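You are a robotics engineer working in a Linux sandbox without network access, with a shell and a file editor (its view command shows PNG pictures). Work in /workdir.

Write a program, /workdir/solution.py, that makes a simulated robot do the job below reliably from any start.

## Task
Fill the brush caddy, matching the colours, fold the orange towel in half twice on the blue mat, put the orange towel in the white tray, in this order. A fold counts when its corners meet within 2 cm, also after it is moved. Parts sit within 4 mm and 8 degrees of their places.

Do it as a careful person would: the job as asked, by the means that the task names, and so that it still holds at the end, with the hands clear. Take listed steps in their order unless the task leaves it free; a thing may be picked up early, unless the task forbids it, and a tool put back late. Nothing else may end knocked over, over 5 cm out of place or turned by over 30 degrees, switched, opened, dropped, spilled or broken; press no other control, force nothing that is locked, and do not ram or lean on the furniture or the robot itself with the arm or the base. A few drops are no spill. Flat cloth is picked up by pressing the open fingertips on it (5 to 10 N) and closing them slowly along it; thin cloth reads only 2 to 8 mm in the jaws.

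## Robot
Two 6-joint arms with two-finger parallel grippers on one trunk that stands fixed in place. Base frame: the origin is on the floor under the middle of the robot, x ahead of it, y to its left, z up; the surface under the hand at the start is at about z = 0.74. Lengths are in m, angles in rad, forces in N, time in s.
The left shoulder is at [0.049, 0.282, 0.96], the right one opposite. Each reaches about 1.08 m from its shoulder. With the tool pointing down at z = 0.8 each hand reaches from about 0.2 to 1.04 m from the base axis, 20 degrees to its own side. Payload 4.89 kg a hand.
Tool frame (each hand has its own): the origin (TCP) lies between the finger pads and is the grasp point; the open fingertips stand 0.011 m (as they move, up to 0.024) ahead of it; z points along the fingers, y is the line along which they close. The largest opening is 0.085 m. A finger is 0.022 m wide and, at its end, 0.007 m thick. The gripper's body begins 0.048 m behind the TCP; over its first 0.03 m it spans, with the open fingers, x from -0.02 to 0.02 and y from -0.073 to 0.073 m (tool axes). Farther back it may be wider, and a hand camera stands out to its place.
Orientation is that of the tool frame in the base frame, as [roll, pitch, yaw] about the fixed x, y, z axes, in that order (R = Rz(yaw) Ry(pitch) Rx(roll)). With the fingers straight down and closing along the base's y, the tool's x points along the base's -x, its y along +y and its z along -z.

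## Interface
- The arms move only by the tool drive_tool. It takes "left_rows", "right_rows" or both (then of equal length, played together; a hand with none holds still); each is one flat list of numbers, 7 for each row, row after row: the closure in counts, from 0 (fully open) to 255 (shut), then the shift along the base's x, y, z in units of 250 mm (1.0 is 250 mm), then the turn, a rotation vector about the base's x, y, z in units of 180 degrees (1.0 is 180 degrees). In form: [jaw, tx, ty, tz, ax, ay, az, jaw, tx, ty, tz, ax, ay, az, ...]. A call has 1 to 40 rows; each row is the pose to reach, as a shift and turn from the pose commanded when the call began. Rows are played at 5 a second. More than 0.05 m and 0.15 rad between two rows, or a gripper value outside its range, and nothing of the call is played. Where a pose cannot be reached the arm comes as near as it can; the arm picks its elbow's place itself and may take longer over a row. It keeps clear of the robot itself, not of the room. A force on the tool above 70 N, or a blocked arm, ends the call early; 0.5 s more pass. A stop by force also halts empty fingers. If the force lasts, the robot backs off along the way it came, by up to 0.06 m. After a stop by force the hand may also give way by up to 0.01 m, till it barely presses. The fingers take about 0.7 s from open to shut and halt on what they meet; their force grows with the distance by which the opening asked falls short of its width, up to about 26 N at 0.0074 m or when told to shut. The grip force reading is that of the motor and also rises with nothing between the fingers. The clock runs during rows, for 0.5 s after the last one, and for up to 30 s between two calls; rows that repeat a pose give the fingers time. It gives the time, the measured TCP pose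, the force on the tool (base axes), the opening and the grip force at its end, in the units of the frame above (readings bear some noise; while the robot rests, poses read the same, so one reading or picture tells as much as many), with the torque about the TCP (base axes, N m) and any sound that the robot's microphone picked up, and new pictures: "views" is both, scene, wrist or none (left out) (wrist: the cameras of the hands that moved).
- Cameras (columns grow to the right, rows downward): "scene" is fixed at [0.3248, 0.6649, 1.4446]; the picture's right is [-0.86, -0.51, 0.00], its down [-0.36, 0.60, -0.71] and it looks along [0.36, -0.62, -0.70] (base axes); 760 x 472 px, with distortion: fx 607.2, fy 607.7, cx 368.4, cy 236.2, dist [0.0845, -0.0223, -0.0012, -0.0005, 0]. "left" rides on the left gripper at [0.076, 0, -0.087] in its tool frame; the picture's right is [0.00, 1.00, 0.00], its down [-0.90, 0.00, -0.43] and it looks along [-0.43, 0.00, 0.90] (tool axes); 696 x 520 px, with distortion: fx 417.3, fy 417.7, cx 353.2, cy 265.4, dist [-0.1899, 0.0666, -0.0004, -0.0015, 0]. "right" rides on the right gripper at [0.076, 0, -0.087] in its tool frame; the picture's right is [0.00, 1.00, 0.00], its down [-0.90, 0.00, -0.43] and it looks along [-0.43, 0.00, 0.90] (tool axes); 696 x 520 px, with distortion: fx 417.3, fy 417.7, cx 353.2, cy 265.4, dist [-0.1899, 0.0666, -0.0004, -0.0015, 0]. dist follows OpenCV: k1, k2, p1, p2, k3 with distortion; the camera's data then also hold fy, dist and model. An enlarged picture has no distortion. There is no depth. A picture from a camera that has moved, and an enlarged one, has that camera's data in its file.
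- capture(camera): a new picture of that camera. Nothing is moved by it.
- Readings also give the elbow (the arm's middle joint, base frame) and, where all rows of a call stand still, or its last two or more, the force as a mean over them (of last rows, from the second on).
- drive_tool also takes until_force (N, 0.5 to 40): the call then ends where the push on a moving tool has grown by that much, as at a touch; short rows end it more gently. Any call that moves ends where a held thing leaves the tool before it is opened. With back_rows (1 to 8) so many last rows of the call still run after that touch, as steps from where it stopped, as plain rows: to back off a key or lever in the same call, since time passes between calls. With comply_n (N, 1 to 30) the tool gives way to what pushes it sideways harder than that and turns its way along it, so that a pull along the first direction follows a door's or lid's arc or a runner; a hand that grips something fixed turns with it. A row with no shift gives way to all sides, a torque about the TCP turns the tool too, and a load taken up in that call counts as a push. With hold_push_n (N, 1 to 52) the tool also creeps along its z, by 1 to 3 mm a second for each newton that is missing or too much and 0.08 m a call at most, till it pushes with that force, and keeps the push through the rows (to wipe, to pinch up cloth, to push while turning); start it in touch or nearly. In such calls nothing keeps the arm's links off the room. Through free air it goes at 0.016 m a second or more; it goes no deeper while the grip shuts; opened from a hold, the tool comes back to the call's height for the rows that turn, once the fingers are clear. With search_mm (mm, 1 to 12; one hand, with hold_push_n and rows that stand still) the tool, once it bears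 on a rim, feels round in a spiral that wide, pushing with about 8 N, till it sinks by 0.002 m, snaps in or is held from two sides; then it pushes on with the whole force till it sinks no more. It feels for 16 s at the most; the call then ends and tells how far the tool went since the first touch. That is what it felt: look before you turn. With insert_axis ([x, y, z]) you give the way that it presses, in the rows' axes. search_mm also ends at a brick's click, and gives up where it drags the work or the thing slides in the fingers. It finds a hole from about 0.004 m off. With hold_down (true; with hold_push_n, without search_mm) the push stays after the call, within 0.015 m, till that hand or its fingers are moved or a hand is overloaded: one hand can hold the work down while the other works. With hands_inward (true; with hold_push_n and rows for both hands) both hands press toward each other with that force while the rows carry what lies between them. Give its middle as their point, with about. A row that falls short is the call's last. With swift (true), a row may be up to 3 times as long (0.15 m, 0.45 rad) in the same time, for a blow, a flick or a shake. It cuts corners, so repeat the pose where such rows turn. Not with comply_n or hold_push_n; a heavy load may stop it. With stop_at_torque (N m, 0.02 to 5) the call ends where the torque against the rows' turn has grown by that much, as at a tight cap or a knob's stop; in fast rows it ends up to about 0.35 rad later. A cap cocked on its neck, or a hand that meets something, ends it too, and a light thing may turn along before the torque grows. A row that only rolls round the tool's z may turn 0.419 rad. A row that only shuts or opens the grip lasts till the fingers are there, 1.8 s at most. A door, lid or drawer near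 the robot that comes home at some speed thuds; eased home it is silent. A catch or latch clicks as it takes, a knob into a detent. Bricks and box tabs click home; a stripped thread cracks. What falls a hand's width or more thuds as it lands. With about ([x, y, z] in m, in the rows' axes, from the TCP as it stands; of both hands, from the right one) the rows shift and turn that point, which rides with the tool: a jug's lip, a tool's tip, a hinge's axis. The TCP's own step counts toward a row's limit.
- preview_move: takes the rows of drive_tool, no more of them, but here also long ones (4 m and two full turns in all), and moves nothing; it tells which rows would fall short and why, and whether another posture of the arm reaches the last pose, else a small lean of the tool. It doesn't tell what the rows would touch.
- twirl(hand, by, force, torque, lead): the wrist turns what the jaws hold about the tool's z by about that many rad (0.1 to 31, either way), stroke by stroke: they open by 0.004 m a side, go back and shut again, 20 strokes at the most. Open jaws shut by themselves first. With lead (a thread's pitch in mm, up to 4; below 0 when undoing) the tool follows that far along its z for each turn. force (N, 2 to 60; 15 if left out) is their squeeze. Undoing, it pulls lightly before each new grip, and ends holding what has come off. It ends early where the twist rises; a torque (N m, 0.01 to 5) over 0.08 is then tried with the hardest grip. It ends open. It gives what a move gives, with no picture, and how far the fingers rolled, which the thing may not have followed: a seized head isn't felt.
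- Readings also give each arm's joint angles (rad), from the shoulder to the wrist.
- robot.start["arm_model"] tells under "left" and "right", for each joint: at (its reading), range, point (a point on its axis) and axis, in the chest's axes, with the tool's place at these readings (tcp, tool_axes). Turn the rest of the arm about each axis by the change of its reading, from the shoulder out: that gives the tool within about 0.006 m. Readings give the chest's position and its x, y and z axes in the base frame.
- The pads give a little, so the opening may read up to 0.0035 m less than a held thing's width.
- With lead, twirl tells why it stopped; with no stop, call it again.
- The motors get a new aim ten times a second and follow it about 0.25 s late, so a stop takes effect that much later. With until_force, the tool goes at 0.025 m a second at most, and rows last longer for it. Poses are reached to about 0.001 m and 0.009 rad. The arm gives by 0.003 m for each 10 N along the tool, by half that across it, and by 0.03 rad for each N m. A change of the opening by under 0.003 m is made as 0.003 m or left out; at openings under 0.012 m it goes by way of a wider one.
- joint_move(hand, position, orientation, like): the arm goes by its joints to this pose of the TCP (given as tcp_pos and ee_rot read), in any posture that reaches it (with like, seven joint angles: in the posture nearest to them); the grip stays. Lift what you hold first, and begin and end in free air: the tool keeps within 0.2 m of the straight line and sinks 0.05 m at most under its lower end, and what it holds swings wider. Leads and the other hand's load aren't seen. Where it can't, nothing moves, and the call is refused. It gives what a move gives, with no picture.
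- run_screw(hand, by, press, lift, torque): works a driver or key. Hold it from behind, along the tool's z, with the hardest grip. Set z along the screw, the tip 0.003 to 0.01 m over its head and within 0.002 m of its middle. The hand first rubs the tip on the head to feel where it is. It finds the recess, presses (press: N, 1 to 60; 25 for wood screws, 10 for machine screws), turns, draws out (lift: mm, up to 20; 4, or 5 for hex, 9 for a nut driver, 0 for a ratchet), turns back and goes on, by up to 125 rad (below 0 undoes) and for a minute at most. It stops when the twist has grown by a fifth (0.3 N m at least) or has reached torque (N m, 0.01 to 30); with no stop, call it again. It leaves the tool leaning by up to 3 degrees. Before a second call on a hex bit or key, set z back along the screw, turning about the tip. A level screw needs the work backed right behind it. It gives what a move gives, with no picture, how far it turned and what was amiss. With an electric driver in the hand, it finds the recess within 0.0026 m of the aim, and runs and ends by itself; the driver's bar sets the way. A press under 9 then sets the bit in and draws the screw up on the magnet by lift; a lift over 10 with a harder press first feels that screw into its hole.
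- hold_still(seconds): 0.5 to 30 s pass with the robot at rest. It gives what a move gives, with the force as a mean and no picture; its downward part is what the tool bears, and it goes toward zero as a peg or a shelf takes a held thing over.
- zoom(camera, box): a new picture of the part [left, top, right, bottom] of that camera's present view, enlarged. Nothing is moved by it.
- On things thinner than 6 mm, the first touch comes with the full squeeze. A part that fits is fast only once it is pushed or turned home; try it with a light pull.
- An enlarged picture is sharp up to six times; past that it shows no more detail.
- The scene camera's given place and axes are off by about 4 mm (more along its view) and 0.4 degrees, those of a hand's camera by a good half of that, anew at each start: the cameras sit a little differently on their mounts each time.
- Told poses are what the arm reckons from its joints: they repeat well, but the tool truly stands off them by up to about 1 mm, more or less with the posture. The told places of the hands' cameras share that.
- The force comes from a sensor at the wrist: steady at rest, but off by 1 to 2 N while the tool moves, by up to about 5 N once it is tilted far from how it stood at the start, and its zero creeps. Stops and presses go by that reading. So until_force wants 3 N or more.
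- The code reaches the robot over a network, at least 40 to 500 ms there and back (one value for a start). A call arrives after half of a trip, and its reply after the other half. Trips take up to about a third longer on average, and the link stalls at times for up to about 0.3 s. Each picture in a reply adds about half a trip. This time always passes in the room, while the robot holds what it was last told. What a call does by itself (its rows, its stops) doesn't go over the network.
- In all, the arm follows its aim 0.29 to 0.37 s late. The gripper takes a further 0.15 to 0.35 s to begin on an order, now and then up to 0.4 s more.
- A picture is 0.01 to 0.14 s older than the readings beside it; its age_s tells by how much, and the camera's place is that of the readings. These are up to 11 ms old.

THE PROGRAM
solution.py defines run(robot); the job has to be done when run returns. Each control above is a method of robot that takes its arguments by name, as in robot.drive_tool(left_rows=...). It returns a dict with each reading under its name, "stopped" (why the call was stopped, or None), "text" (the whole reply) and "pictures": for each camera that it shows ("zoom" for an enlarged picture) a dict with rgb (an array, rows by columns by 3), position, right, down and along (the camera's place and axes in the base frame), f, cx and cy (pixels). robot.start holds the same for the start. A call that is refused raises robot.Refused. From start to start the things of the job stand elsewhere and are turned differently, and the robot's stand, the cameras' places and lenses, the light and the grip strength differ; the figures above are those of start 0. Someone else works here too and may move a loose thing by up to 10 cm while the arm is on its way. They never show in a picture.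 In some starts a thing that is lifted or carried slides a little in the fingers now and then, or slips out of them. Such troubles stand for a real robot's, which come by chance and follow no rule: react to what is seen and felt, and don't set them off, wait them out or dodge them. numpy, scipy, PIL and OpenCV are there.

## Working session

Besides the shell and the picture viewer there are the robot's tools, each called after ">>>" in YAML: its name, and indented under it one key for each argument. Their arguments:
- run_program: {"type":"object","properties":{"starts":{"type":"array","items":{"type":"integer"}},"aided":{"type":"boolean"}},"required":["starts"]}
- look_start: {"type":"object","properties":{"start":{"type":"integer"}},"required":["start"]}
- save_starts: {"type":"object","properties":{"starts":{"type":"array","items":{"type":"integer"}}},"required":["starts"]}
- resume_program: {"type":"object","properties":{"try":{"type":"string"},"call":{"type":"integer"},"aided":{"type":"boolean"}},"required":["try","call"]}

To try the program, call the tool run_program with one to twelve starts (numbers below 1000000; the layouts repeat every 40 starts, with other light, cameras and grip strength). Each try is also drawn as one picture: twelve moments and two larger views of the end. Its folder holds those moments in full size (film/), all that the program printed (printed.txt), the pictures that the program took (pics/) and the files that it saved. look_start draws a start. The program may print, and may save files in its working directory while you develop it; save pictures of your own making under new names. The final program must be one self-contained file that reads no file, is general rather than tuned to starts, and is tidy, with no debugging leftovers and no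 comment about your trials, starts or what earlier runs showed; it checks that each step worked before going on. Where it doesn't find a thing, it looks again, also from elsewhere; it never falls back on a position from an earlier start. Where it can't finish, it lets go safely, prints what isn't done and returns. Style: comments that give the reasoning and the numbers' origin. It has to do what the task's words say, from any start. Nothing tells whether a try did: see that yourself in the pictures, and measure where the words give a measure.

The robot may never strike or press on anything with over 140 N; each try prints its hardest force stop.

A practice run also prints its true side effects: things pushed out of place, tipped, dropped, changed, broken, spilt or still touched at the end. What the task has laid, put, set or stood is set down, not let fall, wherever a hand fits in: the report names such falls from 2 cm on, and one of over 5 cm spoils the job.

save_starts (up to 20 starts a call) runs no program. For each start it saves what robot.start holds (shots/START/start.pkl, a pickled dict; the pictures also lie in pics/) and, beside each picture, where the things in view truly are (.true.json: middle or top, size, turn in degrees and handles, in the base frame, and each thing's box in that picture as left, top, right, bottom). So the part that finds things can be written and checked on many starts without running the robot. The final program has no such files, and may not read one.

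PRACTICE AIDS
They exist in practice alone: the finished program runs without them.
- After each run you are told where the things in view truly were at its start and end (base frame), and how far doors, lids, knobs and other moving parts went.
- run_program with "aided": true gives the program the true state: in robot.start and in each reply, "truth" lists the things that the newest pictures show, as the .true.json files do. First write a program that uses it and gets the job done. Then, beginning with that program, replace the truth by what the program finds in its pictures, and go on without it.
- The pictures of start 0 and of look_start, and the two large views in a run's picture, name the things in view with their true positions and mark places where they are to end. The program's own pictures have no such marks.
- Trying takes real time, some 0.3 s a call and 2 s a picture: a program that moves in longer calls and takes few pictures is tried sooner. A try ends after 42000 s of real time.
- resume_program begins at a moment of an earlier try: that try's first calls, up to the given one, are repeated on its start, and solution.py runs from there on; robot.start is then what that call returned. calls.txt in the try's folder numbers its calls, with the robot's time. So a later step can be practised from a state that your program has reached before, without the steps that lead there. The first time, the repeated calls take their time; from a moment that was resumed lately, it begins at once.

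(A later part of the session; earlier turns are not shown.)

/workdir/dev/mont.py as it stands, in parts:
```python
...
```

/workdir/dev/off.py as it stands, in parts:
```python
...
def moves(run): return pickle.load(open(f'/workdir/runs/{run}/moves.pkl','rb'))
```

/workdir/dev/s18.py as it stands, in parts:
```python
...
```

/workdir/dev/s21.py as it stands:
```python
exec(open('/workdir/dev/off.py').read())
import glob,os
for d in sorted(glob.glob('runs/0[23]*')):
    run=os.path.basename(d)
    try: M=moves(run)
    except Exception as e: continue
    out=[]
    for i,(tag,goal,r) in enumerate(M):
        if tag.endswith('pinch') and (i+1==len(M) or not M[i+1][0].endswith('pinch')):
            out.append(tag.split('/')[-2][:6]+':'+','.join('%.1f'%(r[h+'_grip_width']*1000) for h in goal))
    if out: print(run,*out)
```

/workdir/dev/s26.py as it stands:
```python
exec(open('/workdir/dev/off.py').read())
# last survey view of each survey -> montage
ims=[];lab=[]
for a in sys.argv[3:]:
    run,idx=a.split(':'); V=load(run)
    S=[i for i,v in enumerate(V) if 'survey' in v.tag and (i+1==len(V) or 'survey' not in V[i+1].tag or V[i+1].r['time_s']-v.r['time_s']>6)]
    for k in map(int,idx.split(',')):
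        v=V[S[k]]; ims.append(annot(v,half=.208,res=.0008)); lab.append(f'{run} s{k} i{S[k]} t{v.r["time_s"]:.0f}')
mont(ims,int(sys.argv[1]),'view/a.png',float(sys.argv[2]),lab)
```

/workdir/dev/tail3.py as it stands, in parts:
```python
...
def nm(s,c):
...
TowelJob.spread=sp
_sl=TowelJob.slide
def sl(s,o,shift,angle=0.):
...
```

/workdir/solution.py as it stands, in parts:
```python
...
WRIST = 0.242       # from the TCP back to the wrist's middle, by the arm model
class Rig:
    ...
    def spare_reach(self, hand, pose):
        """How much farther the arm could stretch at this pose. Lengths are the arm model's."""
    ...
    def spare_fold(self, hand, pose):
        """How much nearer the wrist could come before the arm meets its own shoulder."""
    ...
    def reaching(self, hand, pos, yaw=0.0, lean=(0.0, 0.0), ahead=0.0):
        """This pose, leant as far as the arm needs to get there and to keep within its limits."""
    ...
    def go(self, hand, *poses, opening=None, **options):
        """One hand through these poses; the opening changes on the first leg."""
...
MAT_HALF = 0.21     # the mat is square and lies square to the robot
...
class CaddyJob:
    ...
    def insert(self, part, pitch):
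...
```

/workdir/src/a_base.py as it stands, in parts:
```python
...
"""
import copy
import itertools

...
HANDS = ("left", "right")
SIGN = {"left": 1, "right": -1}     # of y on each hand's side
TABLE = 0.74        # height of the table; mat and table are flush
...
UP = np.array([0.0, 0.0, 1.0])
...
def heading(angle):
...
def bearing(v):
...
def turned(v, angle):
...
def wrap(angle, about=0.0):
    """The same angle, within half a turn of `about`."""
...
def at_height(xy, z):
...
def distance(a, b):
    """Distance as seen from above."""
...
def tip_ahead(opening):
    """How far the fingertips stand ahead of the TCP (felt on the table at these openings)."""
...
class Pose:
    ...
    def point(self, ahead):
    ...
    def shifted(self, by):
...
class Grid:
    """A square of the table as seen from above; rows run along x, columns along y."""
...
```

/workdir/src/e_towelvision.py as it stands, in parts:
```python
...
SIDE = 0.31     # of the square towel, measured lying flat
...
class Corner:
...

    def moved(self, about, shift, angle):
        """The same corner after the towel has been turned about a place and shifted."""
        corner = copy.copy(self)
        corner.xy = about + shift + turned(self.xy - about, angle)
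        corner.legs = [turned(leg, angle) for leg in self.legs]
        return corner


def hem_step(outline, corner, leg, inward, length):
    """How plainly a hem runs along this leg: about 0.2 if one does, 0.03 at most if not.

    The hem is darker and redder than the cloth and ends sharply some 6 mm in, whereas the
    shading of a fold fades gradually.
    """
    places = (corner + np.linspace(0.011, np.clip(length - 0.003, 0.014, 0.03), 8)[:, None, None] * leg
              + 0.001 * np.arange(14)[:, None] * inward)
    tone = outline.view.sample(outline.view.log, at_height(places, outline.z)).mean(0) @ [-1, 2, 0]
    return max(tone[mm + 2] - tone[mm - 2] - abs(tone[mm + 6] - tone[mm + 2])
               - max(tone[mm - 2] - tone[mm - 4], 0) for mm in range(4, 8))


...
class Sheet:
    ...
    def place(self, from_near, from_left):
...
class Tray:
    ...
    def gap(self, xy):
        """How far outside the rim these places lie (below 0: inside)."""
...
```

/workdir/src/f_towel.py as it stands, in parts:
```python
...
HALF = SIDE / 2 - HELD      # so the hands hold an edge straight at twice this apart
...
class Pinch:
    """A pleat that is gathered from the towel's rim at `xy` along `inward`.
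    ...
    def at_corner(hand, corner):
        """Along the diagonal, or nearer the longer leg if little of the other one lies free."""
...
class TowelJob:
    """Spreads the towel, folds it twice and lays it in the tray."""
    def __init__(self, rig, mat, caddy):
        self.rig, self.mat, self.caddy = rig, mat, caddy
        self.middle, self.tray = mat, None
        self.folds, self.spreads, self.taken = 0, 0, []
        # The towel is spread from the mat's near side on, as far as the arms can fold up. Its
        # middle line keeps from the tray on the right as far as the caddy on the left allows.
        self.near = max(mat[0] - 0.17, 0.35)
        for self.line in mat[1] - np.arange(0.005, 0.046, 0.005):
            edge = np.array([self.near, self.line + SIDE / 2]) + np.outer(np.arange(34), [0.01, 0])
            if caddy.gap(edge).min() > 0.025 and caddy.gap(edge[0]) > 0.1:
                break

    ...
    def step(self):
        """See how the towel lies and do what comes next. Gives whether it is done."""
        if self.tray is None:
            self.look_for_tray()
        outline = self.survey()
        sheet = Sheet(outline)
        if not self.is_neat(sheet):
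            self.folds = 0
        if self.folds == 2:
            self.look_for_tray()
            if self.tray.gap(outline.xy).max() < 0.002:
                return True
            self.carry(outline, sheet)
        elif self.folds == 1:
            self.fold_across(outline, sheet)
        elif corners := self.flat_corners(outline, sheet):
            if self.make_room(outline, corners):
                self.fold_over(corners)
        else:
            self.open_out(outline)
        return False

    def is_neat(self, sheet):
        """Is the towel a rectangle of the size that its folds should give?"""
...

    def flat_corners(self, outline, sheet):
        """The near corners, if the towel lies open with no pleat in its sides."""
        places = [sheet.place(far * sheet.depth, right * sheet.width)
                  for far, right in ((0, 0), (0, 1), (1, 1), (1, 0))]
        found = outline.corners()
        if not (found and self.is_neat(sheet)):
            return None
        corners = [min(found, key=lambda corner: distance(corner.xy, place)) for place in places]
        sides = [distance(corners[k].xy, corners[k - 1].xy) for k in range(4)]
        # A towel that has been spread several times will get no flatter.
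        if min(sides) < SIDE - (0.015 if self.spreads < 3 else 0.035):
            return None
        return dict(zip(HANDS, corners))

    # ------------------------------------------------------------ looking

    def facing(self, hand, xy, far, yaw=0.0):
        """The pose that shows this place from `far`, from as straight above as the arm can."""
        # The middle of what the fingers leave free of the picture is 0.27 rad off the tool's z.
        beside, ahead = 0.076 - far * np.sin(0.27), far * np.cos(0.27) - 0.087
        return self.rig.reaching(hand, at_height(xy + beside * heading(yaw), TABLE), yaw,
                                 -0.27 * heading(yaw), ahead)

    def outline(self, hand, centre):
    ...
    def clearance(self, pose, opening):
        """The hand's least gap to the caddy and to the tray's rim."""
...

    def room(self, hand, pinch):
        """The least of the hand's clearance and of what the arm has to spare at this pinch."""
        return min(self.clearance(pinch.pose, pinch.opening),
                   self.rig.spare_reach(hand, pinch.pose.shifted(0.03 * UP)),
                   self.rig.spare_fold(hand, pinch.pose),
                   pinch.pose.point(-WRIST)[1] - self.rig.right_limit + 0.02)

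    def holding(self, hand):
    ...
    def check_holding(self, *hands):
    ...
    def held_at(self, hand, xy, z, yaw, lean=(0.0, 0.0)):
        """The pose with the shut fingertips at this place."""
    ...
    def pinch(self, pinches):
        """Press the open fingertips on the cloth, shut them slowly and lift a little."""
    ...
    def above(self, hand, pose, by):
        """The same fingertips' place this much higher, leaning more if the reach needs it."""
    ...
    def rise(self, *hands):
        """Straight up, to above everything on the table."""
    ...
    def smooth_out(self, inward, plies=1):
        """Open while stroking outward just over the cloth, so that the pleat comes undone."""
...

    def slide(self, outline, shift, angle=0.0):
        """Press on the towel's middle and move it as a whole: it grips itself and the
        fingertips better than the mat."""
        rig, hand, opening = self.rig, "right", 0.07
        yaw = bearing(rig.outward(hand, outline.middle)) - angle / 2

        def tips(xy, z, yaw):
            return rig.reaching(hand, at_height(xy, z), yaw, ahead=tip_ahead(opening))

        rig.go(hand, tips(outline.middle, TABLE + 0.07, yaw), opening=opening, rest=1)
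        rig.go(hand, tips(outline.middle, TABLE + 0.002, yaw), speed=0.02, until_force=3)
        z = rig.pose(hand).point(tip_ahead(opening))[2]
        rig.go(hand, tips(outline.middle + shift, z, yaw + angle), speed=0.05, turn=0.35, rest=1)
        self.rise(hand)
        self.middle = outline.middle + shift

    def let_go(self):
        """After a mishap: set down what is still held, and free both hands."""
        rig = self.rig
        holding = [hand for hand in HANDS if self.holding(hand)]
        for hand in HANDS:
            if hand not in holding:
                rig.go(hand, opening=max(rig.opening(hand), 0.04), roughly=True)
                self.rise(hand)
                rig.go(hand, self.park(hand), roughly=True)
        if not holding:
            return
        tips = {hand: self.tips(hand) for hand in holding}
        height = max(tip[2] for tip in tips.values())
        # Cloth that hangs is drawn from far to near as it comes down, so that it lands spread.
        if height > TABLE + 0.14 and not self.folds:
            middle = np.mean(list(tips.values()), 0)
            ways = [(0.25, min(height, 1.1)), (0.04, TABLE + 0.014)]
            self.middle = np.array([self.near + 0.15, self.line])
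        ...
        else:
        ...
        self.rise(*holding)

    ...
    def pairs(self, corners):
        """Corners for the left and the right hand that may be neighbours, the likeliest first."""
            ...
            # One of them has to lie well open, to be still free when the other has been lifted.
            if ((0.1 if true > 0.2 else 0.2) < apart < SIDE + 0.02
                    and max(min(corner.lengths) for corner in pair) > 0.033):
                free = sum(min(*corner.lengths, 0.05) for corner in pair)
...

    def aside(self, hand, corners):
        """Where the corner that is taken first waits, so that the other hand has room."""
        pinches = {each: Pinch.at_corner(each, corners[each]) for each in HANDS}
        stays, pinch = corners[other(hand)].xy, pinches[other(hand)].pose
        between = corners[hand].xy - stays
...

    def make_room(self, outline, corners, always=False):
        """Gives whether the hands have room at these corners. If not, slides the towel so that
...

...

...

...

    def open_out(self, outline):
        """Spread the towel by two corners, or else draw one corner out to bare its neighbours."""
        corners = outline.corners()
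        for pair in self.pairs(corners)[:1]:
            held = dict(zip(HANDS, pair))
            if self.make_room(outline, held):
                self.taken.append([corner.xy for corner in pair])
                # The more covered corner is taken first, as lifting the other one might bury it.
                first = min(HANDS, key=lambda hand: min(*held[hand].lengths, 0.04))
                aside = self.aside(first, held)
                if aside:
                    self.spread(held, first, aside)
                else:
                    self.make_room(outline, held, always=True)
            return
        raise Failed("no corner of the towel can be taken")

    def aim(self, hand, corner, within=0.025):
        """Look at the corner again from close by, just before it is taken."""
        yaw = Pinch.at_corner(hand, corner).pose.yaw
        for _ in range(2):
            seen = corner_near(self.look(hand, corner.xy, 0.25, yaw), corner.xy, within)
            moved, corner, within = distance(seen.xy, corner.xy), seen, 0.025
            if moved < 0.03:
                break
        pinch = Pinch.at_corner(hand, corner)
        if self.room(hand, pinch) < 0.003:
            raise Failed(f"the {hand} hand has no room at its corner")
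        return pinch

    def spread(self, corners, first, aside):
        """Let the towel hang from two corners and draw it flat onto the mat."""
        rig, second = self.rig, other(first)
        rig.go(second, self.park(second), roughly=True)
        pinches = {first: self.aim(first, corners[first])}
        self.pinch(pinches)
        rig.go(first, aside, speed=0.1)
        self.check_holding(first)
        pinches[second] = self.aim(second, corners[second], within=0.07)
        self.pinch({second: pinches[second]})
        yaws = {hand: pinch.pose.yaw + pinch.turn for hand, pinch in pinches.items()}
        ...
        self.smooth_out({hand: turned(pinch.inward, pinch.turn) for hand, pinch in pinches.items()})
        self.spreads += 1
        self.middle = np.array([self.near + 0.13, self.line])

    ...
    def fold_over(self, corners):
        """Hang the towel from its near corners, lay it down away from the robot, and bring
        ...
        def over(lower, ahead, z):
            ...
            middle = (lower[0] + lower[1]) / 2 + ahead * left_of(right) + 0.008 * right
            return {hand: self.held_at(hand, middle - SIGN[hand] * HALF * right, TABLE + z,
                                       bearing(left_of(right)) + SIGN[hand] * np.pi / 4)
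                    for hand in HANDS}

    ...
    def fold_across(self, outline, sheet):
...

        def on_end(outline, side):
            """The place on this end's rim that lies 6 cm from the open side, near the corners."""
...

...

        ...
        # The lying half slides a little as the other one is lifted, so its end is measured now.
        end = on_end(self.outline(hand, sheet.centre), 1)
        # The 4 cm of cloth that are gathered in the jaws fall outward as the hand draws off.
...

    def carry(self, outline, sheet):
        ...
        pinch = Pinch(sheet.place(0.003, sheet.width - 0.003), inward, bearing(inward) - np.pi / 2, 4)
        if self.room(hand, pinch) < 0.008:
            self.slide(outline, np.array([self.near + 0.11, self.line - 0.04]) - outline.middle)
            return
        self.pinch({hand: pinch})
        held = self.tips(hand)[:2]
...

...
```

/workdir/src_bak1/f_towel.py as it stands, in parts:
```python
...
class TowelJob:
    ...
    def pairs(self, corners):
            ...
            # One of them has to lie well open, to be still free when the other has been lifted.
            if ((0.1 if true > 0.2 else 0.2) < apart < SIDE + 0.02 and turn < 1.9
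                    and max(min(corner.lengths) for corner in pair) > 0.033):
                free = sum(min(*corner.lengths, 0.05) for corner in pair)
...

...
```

View /workdir/view/a.png

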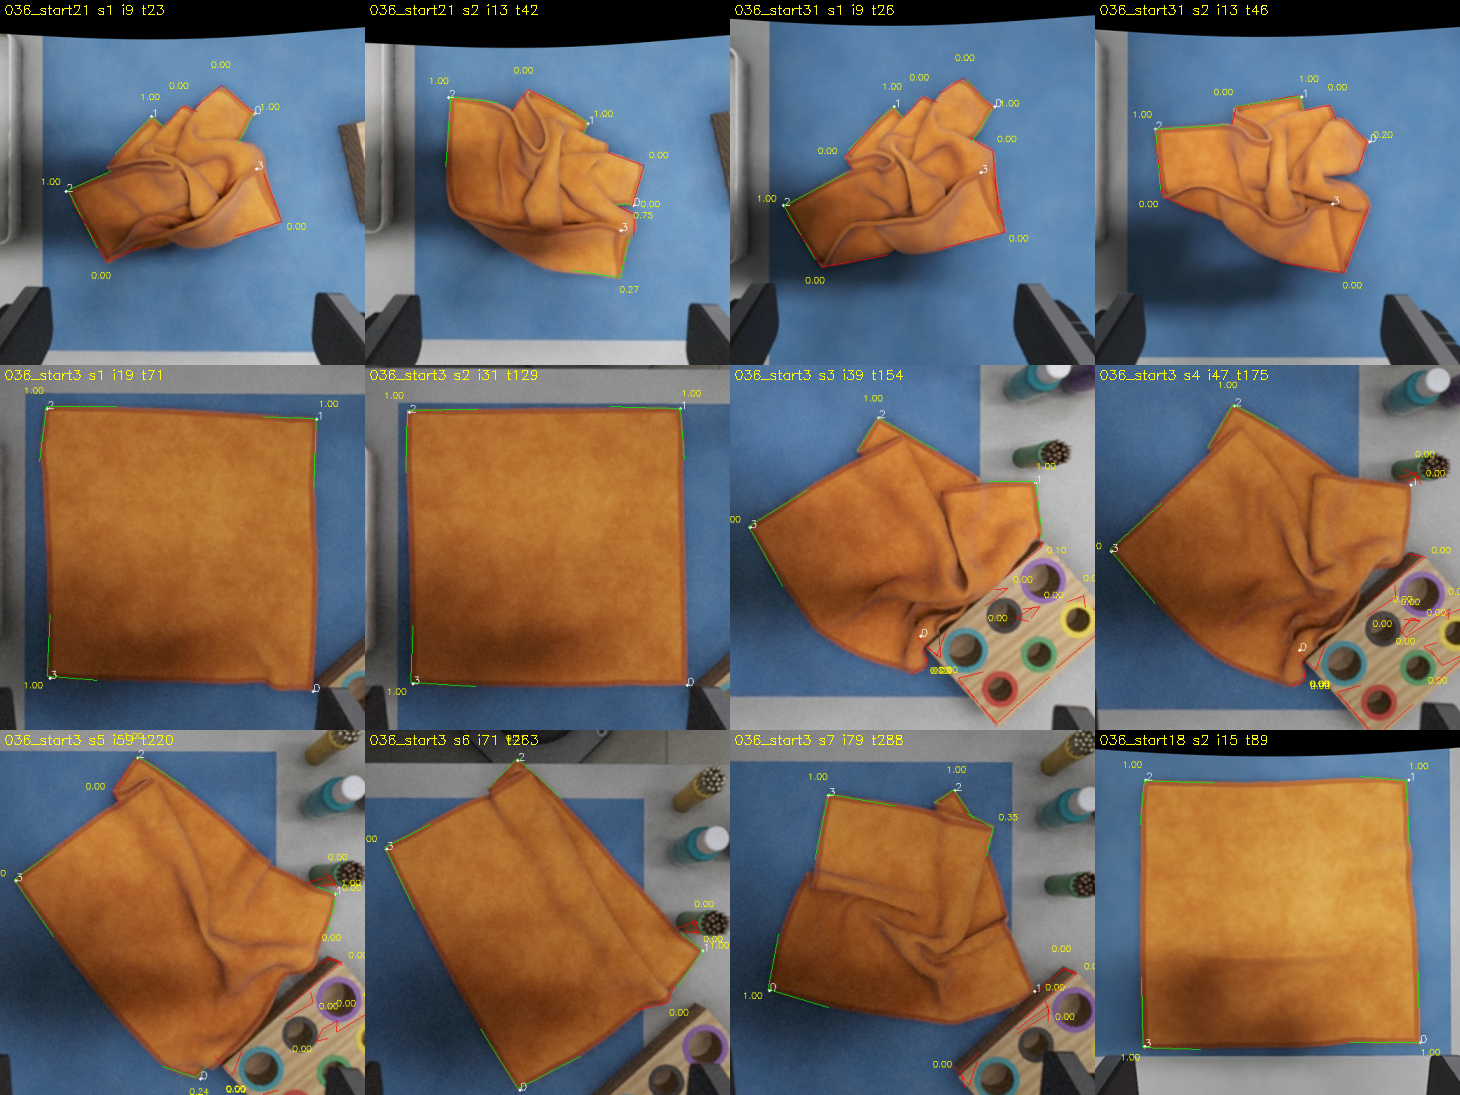

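```bash
cd /workdir && cat > dev/ed.py <<'EOF'
class F:
    def __init__(s,p): s.p=p; s.s=open(p).read()
    def rep(s,a,b):
        assert a in s.s,a
        s.s=s.s.replace(a,b)
    def between(s,a,b,new):
        i=s.s.index(a); j=s.s.index(b,i) if b else len(s.s); s.s=s.s[:i]+new+s.s[j:]
    def __enter__(s): return s
    def __exit__(s,t,*a):
        if not t: open(s.p,'w').write(s.s)
EOF
python3 - <<'EOF'
import sys; sys.path.insert(0,'dev')
from ed import F
with F('src/e_towelvision.py') as f:
    f.between("\n    def moved(","\n\ndef hem_step","")
with F('src/a_base.py') as f: f.rep("import copy\n","")
with F('src/f_towel.py') as f:
    f.between("    def flat_corners(","    # ------------------------------------------------------------ looking",'''    def flat_corners(self, outline, sheet):
        """The near corners, if the towel lies open and no pleat would get into a pinch there."""
        found = {(far, hand): corner for corner in outline.corners() for far in (0, 1) for hand in HANDS
                 if distance(corner.xy, sheet.place(far * sheet.depth,
                                                    (hand == "right") * sheet.width)) < 0.03}
        near = {hand: found.get((0, hand)) for hand in HANDS}
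        if not (self.is_neat(sheet) and all(near.values())):
            return None
        # A pleat takes up 3 cm or more. A far corner may be hidden by the caddy.
        sides = [distance(one.xy, two.xy) for one, two in itertools.combinations(found.values(), 2)]
        legs = [min(corner.lengths) for corner in near.values()]
        return near if min(sides) > SIDE - 0.022 and min(legs) > 0.034 else None

''')
    f.rep("self.folds, self.spreads, self.taken = 0, 0, []","self.folds, self.taken, self.tries = 0, [], 0")
    f.rep("        self.spreads += 1\n","")
    f.rep("""        if not self.is_neat(sheet):
            self.folds = 0
        if self.folds == 2:""","""        if self.folds and not self.is_neat(sheet):
            print("The folds are not neat; opening the towel again")
            self.folds = 0
            self.hang_out(outline)
        elif self.folds == 2:""")
    f.rep("""            if self.make_room(outline, corners):
                self.fold_over(corners)""","""            if self.make_room(outline, {hand: Pinch.at_corner(hand, corners[hand]) for hand in HANDS}):
                self.fold_over(corners)""")
    f.rep("""    def room(self, hand, pinch):
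        \"\"\"The least of the hand's clearance and of what the arm has to spare at this pinch.\"\"\"
        return min(self.clearance(pinch.pose, pinch.opening),
                   self.rig.spare_reach(hand, pinch.pose.shifted(0.03 * UP)),
                   self.rig.spare_fold(hand, pinch.pose),
                   pinch.pose.point(-WRIST)[1] - self.rig.right_limit + 0.02)
""","""    def room(self, hand, pinch, shift=(0, 0)):
        \"\"\"The least of the hand's clearance and of what the arm has to spare at this pinch.\"\"\"
        pose = pinch.pose.shifted(at_height(shift, 0))
        return min(self.clearance(pose, pinch.opening), self.rig.spare_fold(hand, pose),
                   self.rig.spare_reach(hand, pose.shifted(0.03 * UP)),
                   pose.point(-WRIST)[1] - self.rig.right_limit + 0.02)
""")
    f.between("    def slide(","    def let_go(",'''    def press_on(self, xy, opening, force):
        """Set the right hand's open fingertips on the towel here. Gives their height."""
        def tips(z):
            return self.rig.reaching("right", at_height(xy, z), 0.0, ahead=tip_ahead(opening))

        self.rig.go("right", tips(TABLE + 0.13), tips(TABLE + 0.07), opening=opening, rest=1)
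        self.rig.go("right", tips(TABLE + 0.002), speed=0.015, until_force=force)
        return self.rig.pose("right").point(tip_ahead(opening))[2]

    def make_room(self, outline, pinches):
        """Gives whether the hands have room for these pinches. If not, slides the towel so that
        they will: pressed in its middle it moves as a whole, as the mat is smooth."""
        def room(shift):
            return min(self.room(hand, pinch, shift) for hand, pinch in pinches.items())

        def free(shift):
            rim = outline.xy[::10] + shift
            return min(self.caddy.gap(rim).min(), self.tray.gap(rim).min(),
                       MAT_HALF + 0.03 - np.abs(rim - self.mat).max())

        if room((0, 0)) > 0.008:
            return True
        shifts = Grid(self.mat - outline.middle, 0.135, 0.015).xy.reshape(-1, 2)
        shift = max(shifts, key=lambda shift: min(room(shift), 0.025) + 2 * min(free(shift), 0.01)
                    - 0.02 * np.linalg.norm(shift))
        if room(shift) < 0.01 or self.tray.gap(outline.middle) < 0.02:
            self.hang_out(outline)
            return False
        z = self.press_on(outline.middle, 0.07, 3)
        self.rig.go("right", self.rig.reaching("right", at_height(outline.middle + shift, z), 0.0,
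                                               ahead=tip_ahead(0.07)), speed=0.05, rest=1)
        self.rise("right")
        self.middle = outline.middle + shift
        return False

''')
    f.between("    def make_room(self, outline, corners, always","    def aim(",'''    def open_out(self, outline):
        """Spread the towel by two corners; or else hang it out by one, to bare its neighbours."""
        corners = outline.corners()
        self.tries += 1
        for pair in self.pairs(corners)[:1]:
            held = dict(zip(HANDS, pair))
            pinches = {hand: Pinch.at_corner(hand, held[hand]) for hand in HANDS}
            if not self.make_room(outline, pinches):
                return
            self.taken.append([corner.xy for corner in pair])
            # The more covered corner is taken first, as lifting the other one might bury it.
            first = min(HANDS, key=lambda hand: min(*held[hand].lengths, 0.04))
            if aside := self.aside(first, held, pinches):
                self.spread(held, first, aside)
                return
        true = [corner for corner in corners if corner.score > 0.4]
        corner = max(true, key=lambda corner: min(*corner.lengths, 0.05), default=None)
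        if not corner:
            self.hang_out(outline)
        elif self.make_room(outline, {"right": Pinch.at_corner("right", corner)}):
            self.hang_out(outline, corner)

    def hang_out(self, outline, corner=None):
        """Lift the towel by a corner, or by a pleat of its top ply, and draw it out on the mat."""
        rig, hand = self.rig, "right"
        if corner:
            self.pinch({hand: self.aim(hand, corner)})
        else:
            z = self.press_on(outline.middle, 0.05, 3)
            rig.go(hand, self.held_at(hand, outline.middle, z, 0.0), opening=0.0, least=7, rest=2)
        self.check_holding(hand)
        # The diagonal runs to the near left, so that an edge may come to face the robot.
        end, axis = np.array([self.near + 0.01, self.line + 0.09]), heading(-0.5)
        yaw = bearing(axis) - np.pi / 2 if corner else 0.0
        yaw = wrap(yaw, rig.pose(hand).yaw) if abs(wrap(yaw, rig.pose(hand).yaw)) < 2.3 else yaw
        rig.go(hand, self.above(hand, rig.pose(hand), 0.2), *(
            self.held_at(hand, end + along * axis, TABLE + z, yaw) for along, z in ((0.2, 0.46), (0.36, 0.45))),
            speed=0.15, rest=3)
        self.check_holding(hand)
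        rig.go(hand, *(self.held_at(hand, end + along * axis, TABLE + z, yaw)
                       for along, z in ((0.36, 0.39), (0.05, 0.05), (0, 0.012))), speed=0.12)
        self.smooth_out({hand: axis})
        self.middle = end + 0.17 * axis

''')
    f.rep("""    def aside(self, hand, corners):
        \"\"\"Where the corner that is taken first waits, so that the other hand has room.\"\"\"
        pinches = {each: Pinch.at_corner(each, corners[each]) for each in HANDS}
""","""    def aside(self, hand, corners, pinches):
        \"\"\"Where the corner that is taken first waits, so that the other hand has room.\"\"\"
""")
    f.rep("""apart < SIDE + 0.02
                    and max""","""apart < SIDE + 0.02 and turn < 1.9
                    and max""")
    f.rep("""        if self.room(hand, pinch) < 0.008:
            self.slide(outline, np.array([self.near + 0.11, self.line - 0.04]) - outline.middle)
            return
""","""        if not self.make_room(outline, {hand: pinch}):
            return
""")
    f.rep("""            return {hand: self.held_at(hand, middle - SIGN[hand] * HALF * right, TABLE + z,
""","""            return {hand: self.held_at(hand, middle - SIGN[hand] * HALF * turned(right, -0.025), TABLE + z,
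""")
    f.rep("end = on_end(self.outline(hand, sheet.centre), 1)","end = on_end(self.outline(hand, sheet.centre), 1) - 0.011 * away - 0.006 * right")
with F('dev/tail3.py') as f:
    f.between("_sl=TowelJob.slide","LIMIT=7",'''_mr=TowelJob.make_room
def mr(s,o,p):
    m=o.middle; r=_mr(s,o,p)
    if not r: print('slide',(s.middle-m).round(2),end=' ')
    return r
TowelJob.make_room=mr
_ho=TowelJob.hang_out
def ho(s,o,c=None):
    print('hang',c and nm(s,c),end=' '); return _ho(s,o,c)
TowelJob.hang_out=ho
''')
    f.rep("LIMIT=7","LIMIT=9")
EOF
python3 - <<'EOF'
import numpy as np
r=np.array([0,-1.]); t=lambda v,a: np.cos(a)*v+np.sin(a)*np.array([-v[1],v[0]])
print('left hand offset',-1*.128*t(r,-.025))
EOF
cat src/*.py dev/hooks.py dev/tail3.py > solution.py && python3 -c "import solution"
```

```text
left hand offset [0.00319967 0.12796   ]
```

>>> run_program:
  starts: [3,21,4,16,5,38]
  aided: true

```text
start 3: the program ran to its end; ended at 166 s after 71 calls; force stops 0; side effects: none; picture: runs/037_start3/film.png
truly, at the start (base frame, m): brush caddy middle [0.803, 0.147, 0.758], turned 131.0 degrees; red dauber brush middle [0.752, 0.34, 0.784], turned -99.0 degrees; green dauber brush middle [0.628, 0.179, 0.784], turned -55.0 degrees; yellow dauber brush middle [0.49, 0.174, 0.784], turned -149.0 degrees; black dauber brush middle [0.633, 0.401, 0.784], turned 138.0 degrees; teal bottle middle [0.548, 0.173, 0.79], turned 146.0 degrees; purple bottle middle [0.539, 0.237, 0.79], turned -153.0 degrees; orange towel middle [0.688, -0.132, 0.759], its own corners [[0.597, -0.069, 0.743], [0.626, -0.185, 0.743], [0.751, -0.257, 0.743], [0.637, -0.077, 0.782]], 29% lying open; blue mat top [0.695, -0.08, 0.74], turned 90.0 degrees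; tray top [0.655, -0.43, 0.744], turned -90.0 degrees; white tray middle [0.655, -0.43, 0.755], turned -90.0 degrees
truly, at the end (base frame, m): brush caddy middle [0.803, 0.147, 0.758], turned 131.0 degrees; red dauber brush middle [0.752, 0.34, 0.784], turned -99.0 degrees; green dauber brush middle [0.628, 0.179, 0.784], turned -55.0 degrees; yellow dauber brush middle [0.49, 0.174, 0.784], turned -149.0 degrees; black dauber brush middle [0.633, 0.401, 0.784], turned 138.0 degrees; teal bottle middle [0.548, 0.173, 0.79], turned 146.0 degrees; purple bottle middle [0.539, 0.237, 0.79], turned -153.0 degrees; orange towel middle [0.648, -0.42, 0.757], its own corners [[0.584, -0.345, 0.766], [0.572, -0.339, 0.753], [0.579, -0.352, 0.752], [0.572, -0.352, 0.747]], 28% lying open; blue mat top [0.695, -0.08, 0.74], turned 90.0 degrees; tray top [0.655, -0.43, 0.744], turned -90.0 degrees; white tray middle [0.655, -0.43, 0.755], turned -90.0 degrees
t10 open 0.29 | 155x236 0.75
spread ['1', '2'] left t68 open 0.98 | 322x318 0.94
t107 f1 [ -5. -11.] [-5. -1.] | 159x323 0.96
t131 f2 [[-5, 9], [-8, -4], [4, -4], [10, -2]] max 19 | 162x160 0.95
t166 f2 [[7, 2], [-5, 8], [2, -5], [-5, -5]] max 15 | 157x162 0.95
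DONE

start 21: the program ran to its end; ended at 260 s after 131 calls; force stops 0; side effects: none; picture: runs/037_start21/film.png
truly, at the start (base frame, m): brush caddy middle [0.779, 0.148, 0.758], turned 103.0 degrees; red dauber brush middle [0.706, 0.307, 0.784], turned -38.0 degrees; green dauber brush middle [0.575, 0.182, 0.784], turned 166.0 degrees; yellow dauber brush middle [0.718, 0.404, 0.784], turned -123.0 degrees; black dauber brush middle [0.581, 0.421, 0.784], turned 110.0 degrees; teal bottle middle [0.837, 0.325, 0.79], turned -163.0 degrees; purple bottle middle [0.652, 0.151, 0.79], turned 22.0 degrees; orange towel middle [0.832, -0.15, 0.76], its own corners [[0.763, -0.07, 0.743], [0.765, -0.19, 0.743], [0.846, -0.282, 0.743], [0.805, -0.067, 0.774]], 28% lying open; blue mat top [0.795, -0.08, 0.74], turned 90.0 degrees; tray top [0.755, -0.43, 0.744], turned -90.0 degrees; white tray middle [0.755, -0.43, 0.755], turned -90.0 degrees
truly, at the end (base frame, m): brush caddy middle [0.769, 0.034, 0.758], turned 107.0 degrees; red dauber brush middle [0.706, 0.307, 0.784], turned -38.0 degrees; green dauber brush middle [0.575, 0.182, 0.784], turned 166.0 degrees; yellow dauber brush middle [0.718, 0.404, 0.784], turned -123.0 degrees; black dauber brush middle [0.581, 0.421, 0.784], turned 110.0 degrees; teal bottle middle [0.837, 0.325, 0.79], turned -163.0 degrees; purple bottle middle [0.652, 0.151, 0.79], turned 22.0 degrees; orange towel middle [0.635, -0.047, 0.76], its own corners [[0.739, -0.088, 0.743], [0.699, -0.045, 0.746], [0.634, -0.096, 0.743], [0.636, -0.076, 0.742]], 22% lying open; blue mat top [0.795, -0.08, 0.74], turned 90.0 degrees; tray top [0.755, -0.43, 0.744], turned -90.0 degrees
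t9 open 0.28 | 152x224 0.78
slide [-0.03  0.03] t23 open 0.3 | 167x228 0.74
spread ['1', '2'] left t74 open 1.0 | 314x317 0.97
t109 f1 [ -3. -14.] [-2.  0.] | 157x324 0.95
the fingers didn't get all plies of the towel; looking again
t133 f1 [ -5. -14.] [-2.  0.] | 157x332 0.92
the fingers didn't get all plies of the towel; looking again
t153 f1 [ -9. -13.] [-2.  0.] | 158x319 0.92
the fingers didn't get all plies of the towel; looking again
t173 f1 [ -9. -12.] [-3.  0.] | 159x308 0.92
the fingers didn't get all plies of the towel; looking again
t192 f1 [-10. -10.] [-3.  0.] | 164x280 0.90
The folds are not neat; opening the towel again
hang None t226 open 0.18 | 200x196 0.50
hang None a hand didn't get where it was sent; looking again
t260 open 0.22 | 201x187 0.62
limit

start 4: the program ran to its end; ended at 167 s after 77 calls; force stops 0; side effects: none; picture: runs/037_start4/film.png
truly, at the start (base frame, m): brush caddy middle [0.892, 0.18, 0.758], turned -20.0 degrees; red dauber brush middle [0.756, 0.215, 0.784], turned -160.0 degrees; green dauber brush middle [0.618, 0.156, 0.784], turned -6.0 degrees; yellow dauber brush middle [0.723, 0.348, 0.784], turned -140.0 degrees; black dauber brush middle [0.544, 0.223, 0.784], turned 27.0 degrees; teal bottle middle [0.68, 0.15, 0.79], turned -64.0 degrees; purple bottle middle [0.555, 0.157, 0.79], turned -133.0 degrees; orange towel middle [0.819, -0.118, 0.76], its own corners [[0.731, -0.054, 0.743], [0.759, -0.169, 0.743], [0.885, -0.251, 0.743], [0.773, -0.044, 0.778]], 30% lying open; blue mat top [0.745, -0.08, 0.74], turned 90.0 degrees; tray top [0.705, -0.43, 0.744], turned -90.0 degrees; white tray middle [0.705, -0.43, 0.755], turned -90.0 degrees
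truly, at the end (base frame, m): brush caddy middle [0.892, 0.18, 0.758], turned -20.0 degrees; red dauber brush middle [0.756, 0.215, 0.784], turned -160.0 degrees; green dauber brush middle [0.618, 0.156, 0.784], turned -6.0 degrees; yellow dauber brush middle [0.723, 0.348, 0.784], turned -140.0 degrees; black dauber brush middle [0.544, 0.223, 0.784], turned 27.0 degrees; teal bottle middle [0.68, 0.15, 0.79], turned -64.0 degrees; purple bottle middle [0.551, 0.173, 0.79], turned -133.0 degrees; orange towel middle [0.699, -0.416, 0.756], its own corners [[0.63, -0.345, 0.77], [0.614, -0.352, 0.748], [0.619, -0.366, 0.749], [0.626, -0.342, 0.747]], 27% lying open; blue mat top [0.745, -0.08, 0.74], turned 90.0 degrees; tray top [0.705, -0.43, 0.744], turned -90.0 degrees; white tray middle [0.705, -0.43, 0.755], turned -90.0 degrees
t11 open 0.3 | 151x246 0.76
slide [-0.03  0.  ] t25 open 0.32 | 163x250 0.75
spread ['1', '2'] left t78 open 0.99 | 317x318 0.97
t114 f1 [-5. -9.] [-2.  1.] | 158x322 0.95
t135 f2 [[-6, 10], [-7, -6], [6, -2], [8, -3]] max 19 | 165x159 0.94
t167 f2 [[8, 6], [-8, -1], [-3, -15], [4, 9]] max 25 | 165x157 0.93
DONE

start 16: the program ran to its end; ended at 209 s after 95 calls; force stops 0; side effects: none; picture: runs/037_start16/film.png
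truly, at the start (base frame, m): brush caddy middle [0.829, 0.141, 0.758], turned -81.0 degrees; red dauber brush middle [0.624, 0.354, 0.784], turned 154.0 degrees; green dauber brush middle [0.711, 0.254, 0.784], turned 159.0 degrees; yellow dauber brush middle [0.697, 0.153, 0.784], turned 42.0 degrees; black dauber brush middle [0.68, 0.338, 0.784], turned -162.0 degrees; teal bottle middle [0.614, 0.223, 0.79], turned -31.0 degrees; purple bottle middle [0.568, 0.163, 0.79], turned -85.0 degrees; orange towel middle [0.845, -0.115, 0.759], its own corners [[0.796, -0.014, 0.743], [0.762, -0.122, 0.743], [0.825, -0.258, 0.743], [0.844, -0.037, 0.775]], 32% lying open; blue mat top [0.745, -0.08, 0.74], turned 90.0 degrees; tray top [0.705, -0.43, 0.744], turned -90.0 degrees; white tray middle [0.705, -0.43, 0.755], turned -90.0 degrees
truly, at the end (base frame, m): brush caddy middle [0.829, 0.141, 0.758], turned -81.0 degrees; red dauber brush middle [0.624, 0.354, 0.784], turned 154.0 degrees; yellow dauber brush middle [0.697, 0.153, 0.784], turned 42.0 degrees; black dauber brush middle [0.68, 0.338, 0.784], turned -162.0 degrees; teal bottle middle [0.614, 0.223, 0.79], turned -31.0 degrees; purple bottle middle [0.568, 0.163, 0.79], turned -85.0 degrees; orange towel middle [0.705, -0.419, 0.758], its own corners [[0.63, -0.352, 0.765], [0.619, -0.358, 0.747], [0.626, -0.372, 0.75], [0.632, -0.366, 0.747]], 26% lying open; blue mat top [0.745, -0.08, 0.74], turned 90.0 degrees; tray top [0.705, -0.43, 0.744], turned -90.0 degrees; white tray middle [0.705, -0.43, 0.755], turned -90.0 degrees
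t9 open 0.32 | 164x241 0.77
spread ['1', '2'] left t61 open 0.97 | 313x321 0.94
spread ['1', '2'] left t112 open 1.0 | 314x320 0.98
t154 f1 [-4. -9.] [0. 1.] | 158x324 0.95
t177 f2 [[-6, 7], [-6, -8], [6, 1], [5, 1]] max 15 | 162x163 0.93
t209 f2 [[3, 10], [-8, 4], [-1, -10], [5, -4]] max 20 | 167x155 0.94
DONE

start 5: the program ran to its end; ended at 156 s after 69 calls; force stops 0; side effects: none; picture: runs/037_start5/film.png
truly, at the start (base frame, m): brush caddy middle [0.619, 0.237, 0.758], turned 161.0 degrees; red dauber brush middle [0.337, 0.174, 0.784], turned 90.0 degrees; green dauber brush middle [0.332, 0.395, 0.784], turned 32.0 degrees; yellow dauber brush middle [0.317, 0.294, 0.784], turned -145.0 degrees; black dauber brush middle [0.37, 0.295, 0.784], turned 169.0 degrees; teal bottle middle [0.471, 0.207, 0.79], turned 152.0 degrees; purple bottle middle [0.48, 0.282, 0.79], turned 33.0 degrees; orange towel middle [0.509, -0.048, 0.759], its own corners [[0.408, 0.007, 0.743], [0.447, -0.106, 0.743], [0.57, -0.175, 0.743], [0.481, -0.026, 0.786]], 34% lying open; blue mat top [0.495, -0.08, 0.74], turned 90.0 degrees; tray top [0.455, -0.43, 0.744], turned -90.0 degrees
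truly, at the end (base frame, m): brush caddy middle [0.619, 0.237, 0.758], turned 161.0 degrees; red dauber brush middle [0.337, 0.174, 0.784], turned 90.0 degrees; green dauber brush middle [0.332, 0.395, 0.784], turned 32.0 degrees; yellow dauber brush middle [0.317, 0.294, 0.784], turned -145.0 degrees; black dauber brush middle [0.37, 0.295, 0.784], turned 169.0 degrees; teal bottle middle [0.471, 0.207, 0.79], turned 152.0 degrees; purple bottle middle [0.48, 0.282, 0.79], turned 33.0 degrees; orange towel middle [0.452, -0.417, 0.757], its own corners [[0.38, -0.347, 0.767], [0.368, -0.346, 0.749], [0.373, -0.36, 0.75], [0.381, -0.362, 0.747]], 27% lying open; blue mat top [0.495, -0.08, 0.74], turned 90.0 degrees; tray top [0.455, -0.43, 0.744], turned -90.0 degrees; white tray middle [0.455, -0.43, 0.755], turned -90.0 degrees
t11 open 0.34 | 234x163 0.86
spread ['1', '2'] left t64 open 0.99 | 320x316 0.97
t100 f1 [  0. -13.] [ 0. -3.] | 157x321 0.97
t123 f2 [[-6, 6], [-6, -5], [6, -2], [6, 0]] max 14 | 163x163 0.93
t156 f2 [[5, 7], [-8, 8], [-3, -6], [6, -8]] max 21 | 166x158 0.94
DONE

start 38: the program ran to its end; ended at 233 s after 111 calls; force stops 0; side effects: none; picture: runs/037_start38/film.png
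truly, at the start (base frame, m): brush caddy middle [0.893, 0.123, 0.758], turned -23.0 degrees; red dauber brush middle [0.89, 0.334, 0.784], turned -108.0 degrees; green dauber brush middle [0.786, 0.319, 0.784], turned 120.0 degrees; yellow dauber brush middle [0.709, 0.168, 0.784], turned -170.0 degrees; black dauber brush middle [0.632, 0.277, 0.784], turned 101.0 degrees; teal bottle middle [0.704, 0.418, 0.79], turned -168.0 degrees; purple bottle middle [0.632, 0.188, 0.79], turned 67.0 degrees; orange towel middle [0.842, -0.17, 0.759], its own corners [[0.775, -0.082, 0.743], [0.769, -0.203, 0.743], [0.857, -0.317, 0.743], [0.821, -0.081, 0.77]], 30% lying open; blue mat top [0.795, -0.13, 0.74], turned 90.0 degrees; tray top [0.755, -0.48, 0.744], turned -90.0 degrees
truly, at the end (base frame, m): brush caddy middle [0.893, 0.123, 0.758], turned -23.0 degrees; red dauber brush middle [0.89, 0.334, 0.784], turned -108.0 degrees; green dauber brush middle [0.786, 0.319, 0.784], turned 120.0 degrees; yellow dauber brush middle [0.709, 0.168, 0.784], turned -170.0 degrees; black dauber brush middle [0.632, 0.277, 0.784], turned 101.0 degrees; teal bottle middle [0.704, 0.418, 0.79], turned -168.0 degrees; purple bottle middle [0.632, 0.188, 0.79], turned 67.0 degrees; orange towel middle [0.738, -0.471, 0.758], its own corners [[0.669, -0.41, 0.747], [0.682, -0.385, 0.762], [0.677, -0.387, 0.753], [0.66, -0.408, 0.75]], 26% lying open; blue mat top [0.795, -0.13, 0.74], turned 90.0 degrees; tray top [0.755, -0.48, 0.744], turned -90.0 degrees; white tray middle [0.755, -0.48, 0.755], turned -90.0 degrees
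t10 open 0.3 | 156x243 0.75
slide [-0.04  0.04] t25 open 0.32 | 179x247 0.68
spread ['1', '2'] left a corner of the towel is not where it should be; looking again
t62 open 0.35 | 206x261 0.63
hang 2 t94 open 0.46 | 417x185 0.56
spread ['2', '3?'] right t144 open 0.97 | 316x316 0.95
t179 f1 [ 4. 21.] [-9.  9.] | 157x326 0.96
t201 f2 [[8, 2], [-11, 4], [-12, 4], [16, -10]] max 31 | 169x162 0.91
t232 f2 [[-3, -13], [10, 12], [5, 10], [-12, -11]] max 32 | 164x161 0.92
DONE
```

```bash
cd /workdir && python3 dev/s21.py | tail -12; python3 - <<'EOF'
exec(open('/workdir/dev/off.py').read())
np.set_printoptions(precision=2,suppress=True)
for i,(tag,goal,r) in enumerate(moves('037_start21')):
    tr=r.get('truth') or []; T={t['name']:t for t in (tr['things'] if isinstance(tr,dict) else tr)}
    if r['time_s']>192: print(i,'%.0f'%r['time_s'],tag[-20:],*[(h[0],g,np.array(r[h+'_tcp_pos']),r[h+'_grip_width']) for h,g in goal.items()],r['stopped'] and r['stopped'][:30],T.get('brush caddy',{}).get('centre'))
EOF
python3 dev/s18.py 037_start38 | cut -c1-500; python3 dev/s26.py 4 0.7 037_start21:3,7,8,9 037_start38:1,2,3,4; cp view/a.png view/b.png; python3 dev/s18.py 4 .5 037_start38:10,12,22,24
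```

```text
036_start11 spread:5.7 spread:3.4 fold_o:7.2,4.2 fold_a:6.8 carry:11.0
036_start18 spread:6.5 spread:4.0 fold_o:6.0,4.5 fold_a:8.5 carry:12.5
036_start21 spread:3.6 spread:3.6 spread:6.8 spread:5.8 fold_o:5.0,3.6 fold_a:10.1 carry:10.8
036_start3 spread:3.4 spread:6.1 spread:4.6 spread:4.2 spread:6.8 spread:2.3
036_start31 spread:4.7 spread:3.6 fold_o:6.1,4.0 fold_a:7.2 carry:11.2
036_start7 spread:7.3 spread:3.9 fold_o:5.9,3.9 fold_a:9.2 carry:11.5
037_start16 spread:10.0 spread:4.0 spread:7.2 spread:4.4 fold_o:4.8,4.4 fold_a:8.0 carry:11.2
037_start21 spread:4.7 spread:3.2 fold_o:7.6,4.0 fold_a:0.0 fold_a:0.0 fold_a:0.0 fold_a:0.0
037_start3 spread:3.4 spread:5.7 fold_o:6.1,3.4 fold_a:8.0 carry:9.5
037_start38 spread:6.7 hang_o:3.6 spread:7.3 spread:3.6 fold_o:5.6,4.8 fold_a:6.4 carry:10.4
037_start4 spread:6.8 spread:5.2 fold_o:4.4,3.6 fold_a:8.0 carry:10.0
037_start5 spread:4.8 spread:4.3 fold_o:7.2,4.1 fold_a:7.7 carry:10.3
104 194 ho/hang_out/press_on ('r', array([ 0.74, -0.17,  0.83]), array([ 0.74, -0.17,  0.83]), 0.05) None [0.769, 0.034, 0.758]
105 199 ho/hang_out/press_on ('r', array([ 0.74, -0.17,  0.76]), array([ 0.74, -0.17,  0.77]), 0.0504) stopped in row 23 (right hand) [0.769, 0.034, 0.758]
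106 204 step/ho/hang_out ('r', array([ 0.74, -0.17,  0.77]), array([ 0.74, -0.17,  0.77]), 0.0083) None [0.769, 0.034, 0.758]
107 210 step/ho/hang_out ('r', array([ 0.94, -0.21,  1.21]), array([ 0.94, -0.21,  1.21]), 0.0076) None [0.769, 0.034, 0.758]
108 215 step/ho/hang_out ('r', array([ 0.64, -0.04,  0.78]), array([ 0.64, -0.04,  0.79]), 0.0076) None [0.769, 0.034, 0.758]
109 218 /hang_out/smooth_out ('r', array([ 0.58, -0.  ,  0.82]), array([ 0.57, -0.  ,  0.81]), 0.0497) None [0.769, 0.034, 0.758]
110 219 _out/smooth_out/rise ('r', array([ 0.57, -0.  ,  0.9 ]), array([ 0.57, -0.  ,  0.9 ]), 0.0497) None [0.769, 0.034, 0.758]
111 220 step/sv/survey ('l', array([0.62, 0.21, 1.05]), array([0.62, 0.2 , 1.05]), 0.0853) None [0.769, 0.034, 0.758]
112 222 survey ('r', array([ 0.79, -0.13,  1.08]), array([ 0.79, -0.13,  1.08]), 0.0853) None [0.769, 0.034, 0.758]
113 224 survey ('r', array([ 0.7 , -0.04,  1.12]), array([ 0.7 , -0.04,  1.12]), 0.0853) None [0.769, 0.034, 0.758]
114 226 survey ('r', array([ 0.69, -0.03,  1.01]), array([ 0.69, -0.03,  1.01]), 0.0853) None [0.769, 0.034, 0.758]
115 228 ho/hang_out/press_on ('r', array([ 0.65, -0.03,  0.83]), array([ 0.65, -0.03,  0.83]), 0.0504) None [0.769, 0.034, 0.758]
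116 232 ho/hang_out/press_on ('r', array([ 0.65, -0.03,  0.76]), array([ 0.65, -0.03,  0.79]), 0.0508) stopped in row 17 (right hand) [0.769, 0.034, 0.758]
117 236 open_out/ho/hang_out ('r', array([ 0.65, -0.03,  0.79]), array([ 0.65, -0.03,  0.79]), 0.0115) None [0.769, 0.034, 0.758]
118 242 open_out/ho/hang_out ('r', array([ 0.94, -0.21,  1.21]), array([ 0.94, -0.21,  1.21]), 0.0108) None [0.769, 0.034, 0.758]
119 248 let_go ('l', None, array([0.62, 0.2 , 1.05]), 0.0853) None [0.769, 0.034, 0.758]
120 249 let_go/rise ('l', array([0.62, 0.2 , 1.05]), array([0.62, 0.2 , 1.05]), 0.0853) None [0.769, 0.034, 0.758]
121 250 let_go ('l', array([0.62, 0.21, 1.05]), array([0.63, 0.21, 1.05]), 0.0853) None [0.769, 0.034, 0.758]
122 251 let_go ('r', array([ 0.64, -0.04,  0.78]), array([ 0.64, -0.04,  0.79]), 0.0108) None [0.769, 0.034, 0.758]
123 255 let_go ('r', None, array([ 0.64, -0.04,  0.79]), 0.0446) None [0.769, 0.034, 0.758]
124 256 let_go/rise ('r', array([ 0.64, -0.04,  0.9 ]), array([ 0.64, -0.04,  0.87]), 0.0446) None [0.769, 0.034, 0.758]
125 257 step/sv/survey ('l', array([0.62, 0.21, 1.05]), array([0.62, 0.2 , 1.05]), 0.0853) None [0.769, 0.034, 0.758]
126 259 survey ('r', array([ 0.69, -0.03,  1.07]), array([ 0.7 , -0.03,  1.07]), 0.0853) None [0.769, 0.034, 0.758]
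127 260 survey ('r', array([ 0.7 , -0.05,  1.01]), array([ 0.7 , -0.05,  1.01]), 0.0853) None [0.769, 0.034, 0.758]
[(0, 'step', 'r', 4), (1, 'step', 'r', 4), (2, 'sv', 'r', 8), (3, 'survey', 'r', 8), (4, 'sv', 'r', 10), (5, 'survey', 'r', 10), (6, 'sv', 'r', 24), (7, 'survey', 'r', 24), (8, 'sv', 'r', 25), (9, 'survey', 'r', 25), (10, 'spread', 'l', 31), (11, 'aim', 'l', 31), (12, 'spread', 'r', 46), (13, 'aim', 'r', 46), (14, 'sv', 'r', 60), (15, 'survey', 'r', 60), (16, 'sv', 'r', 62), (17, 'survey', 'r', 62), (18, 'hang_out', 'r', 64), (19, 'aim', 'r', 64), (20, 'sv', 'r', 94), (21, 'survey', 'r', 94), (2
```

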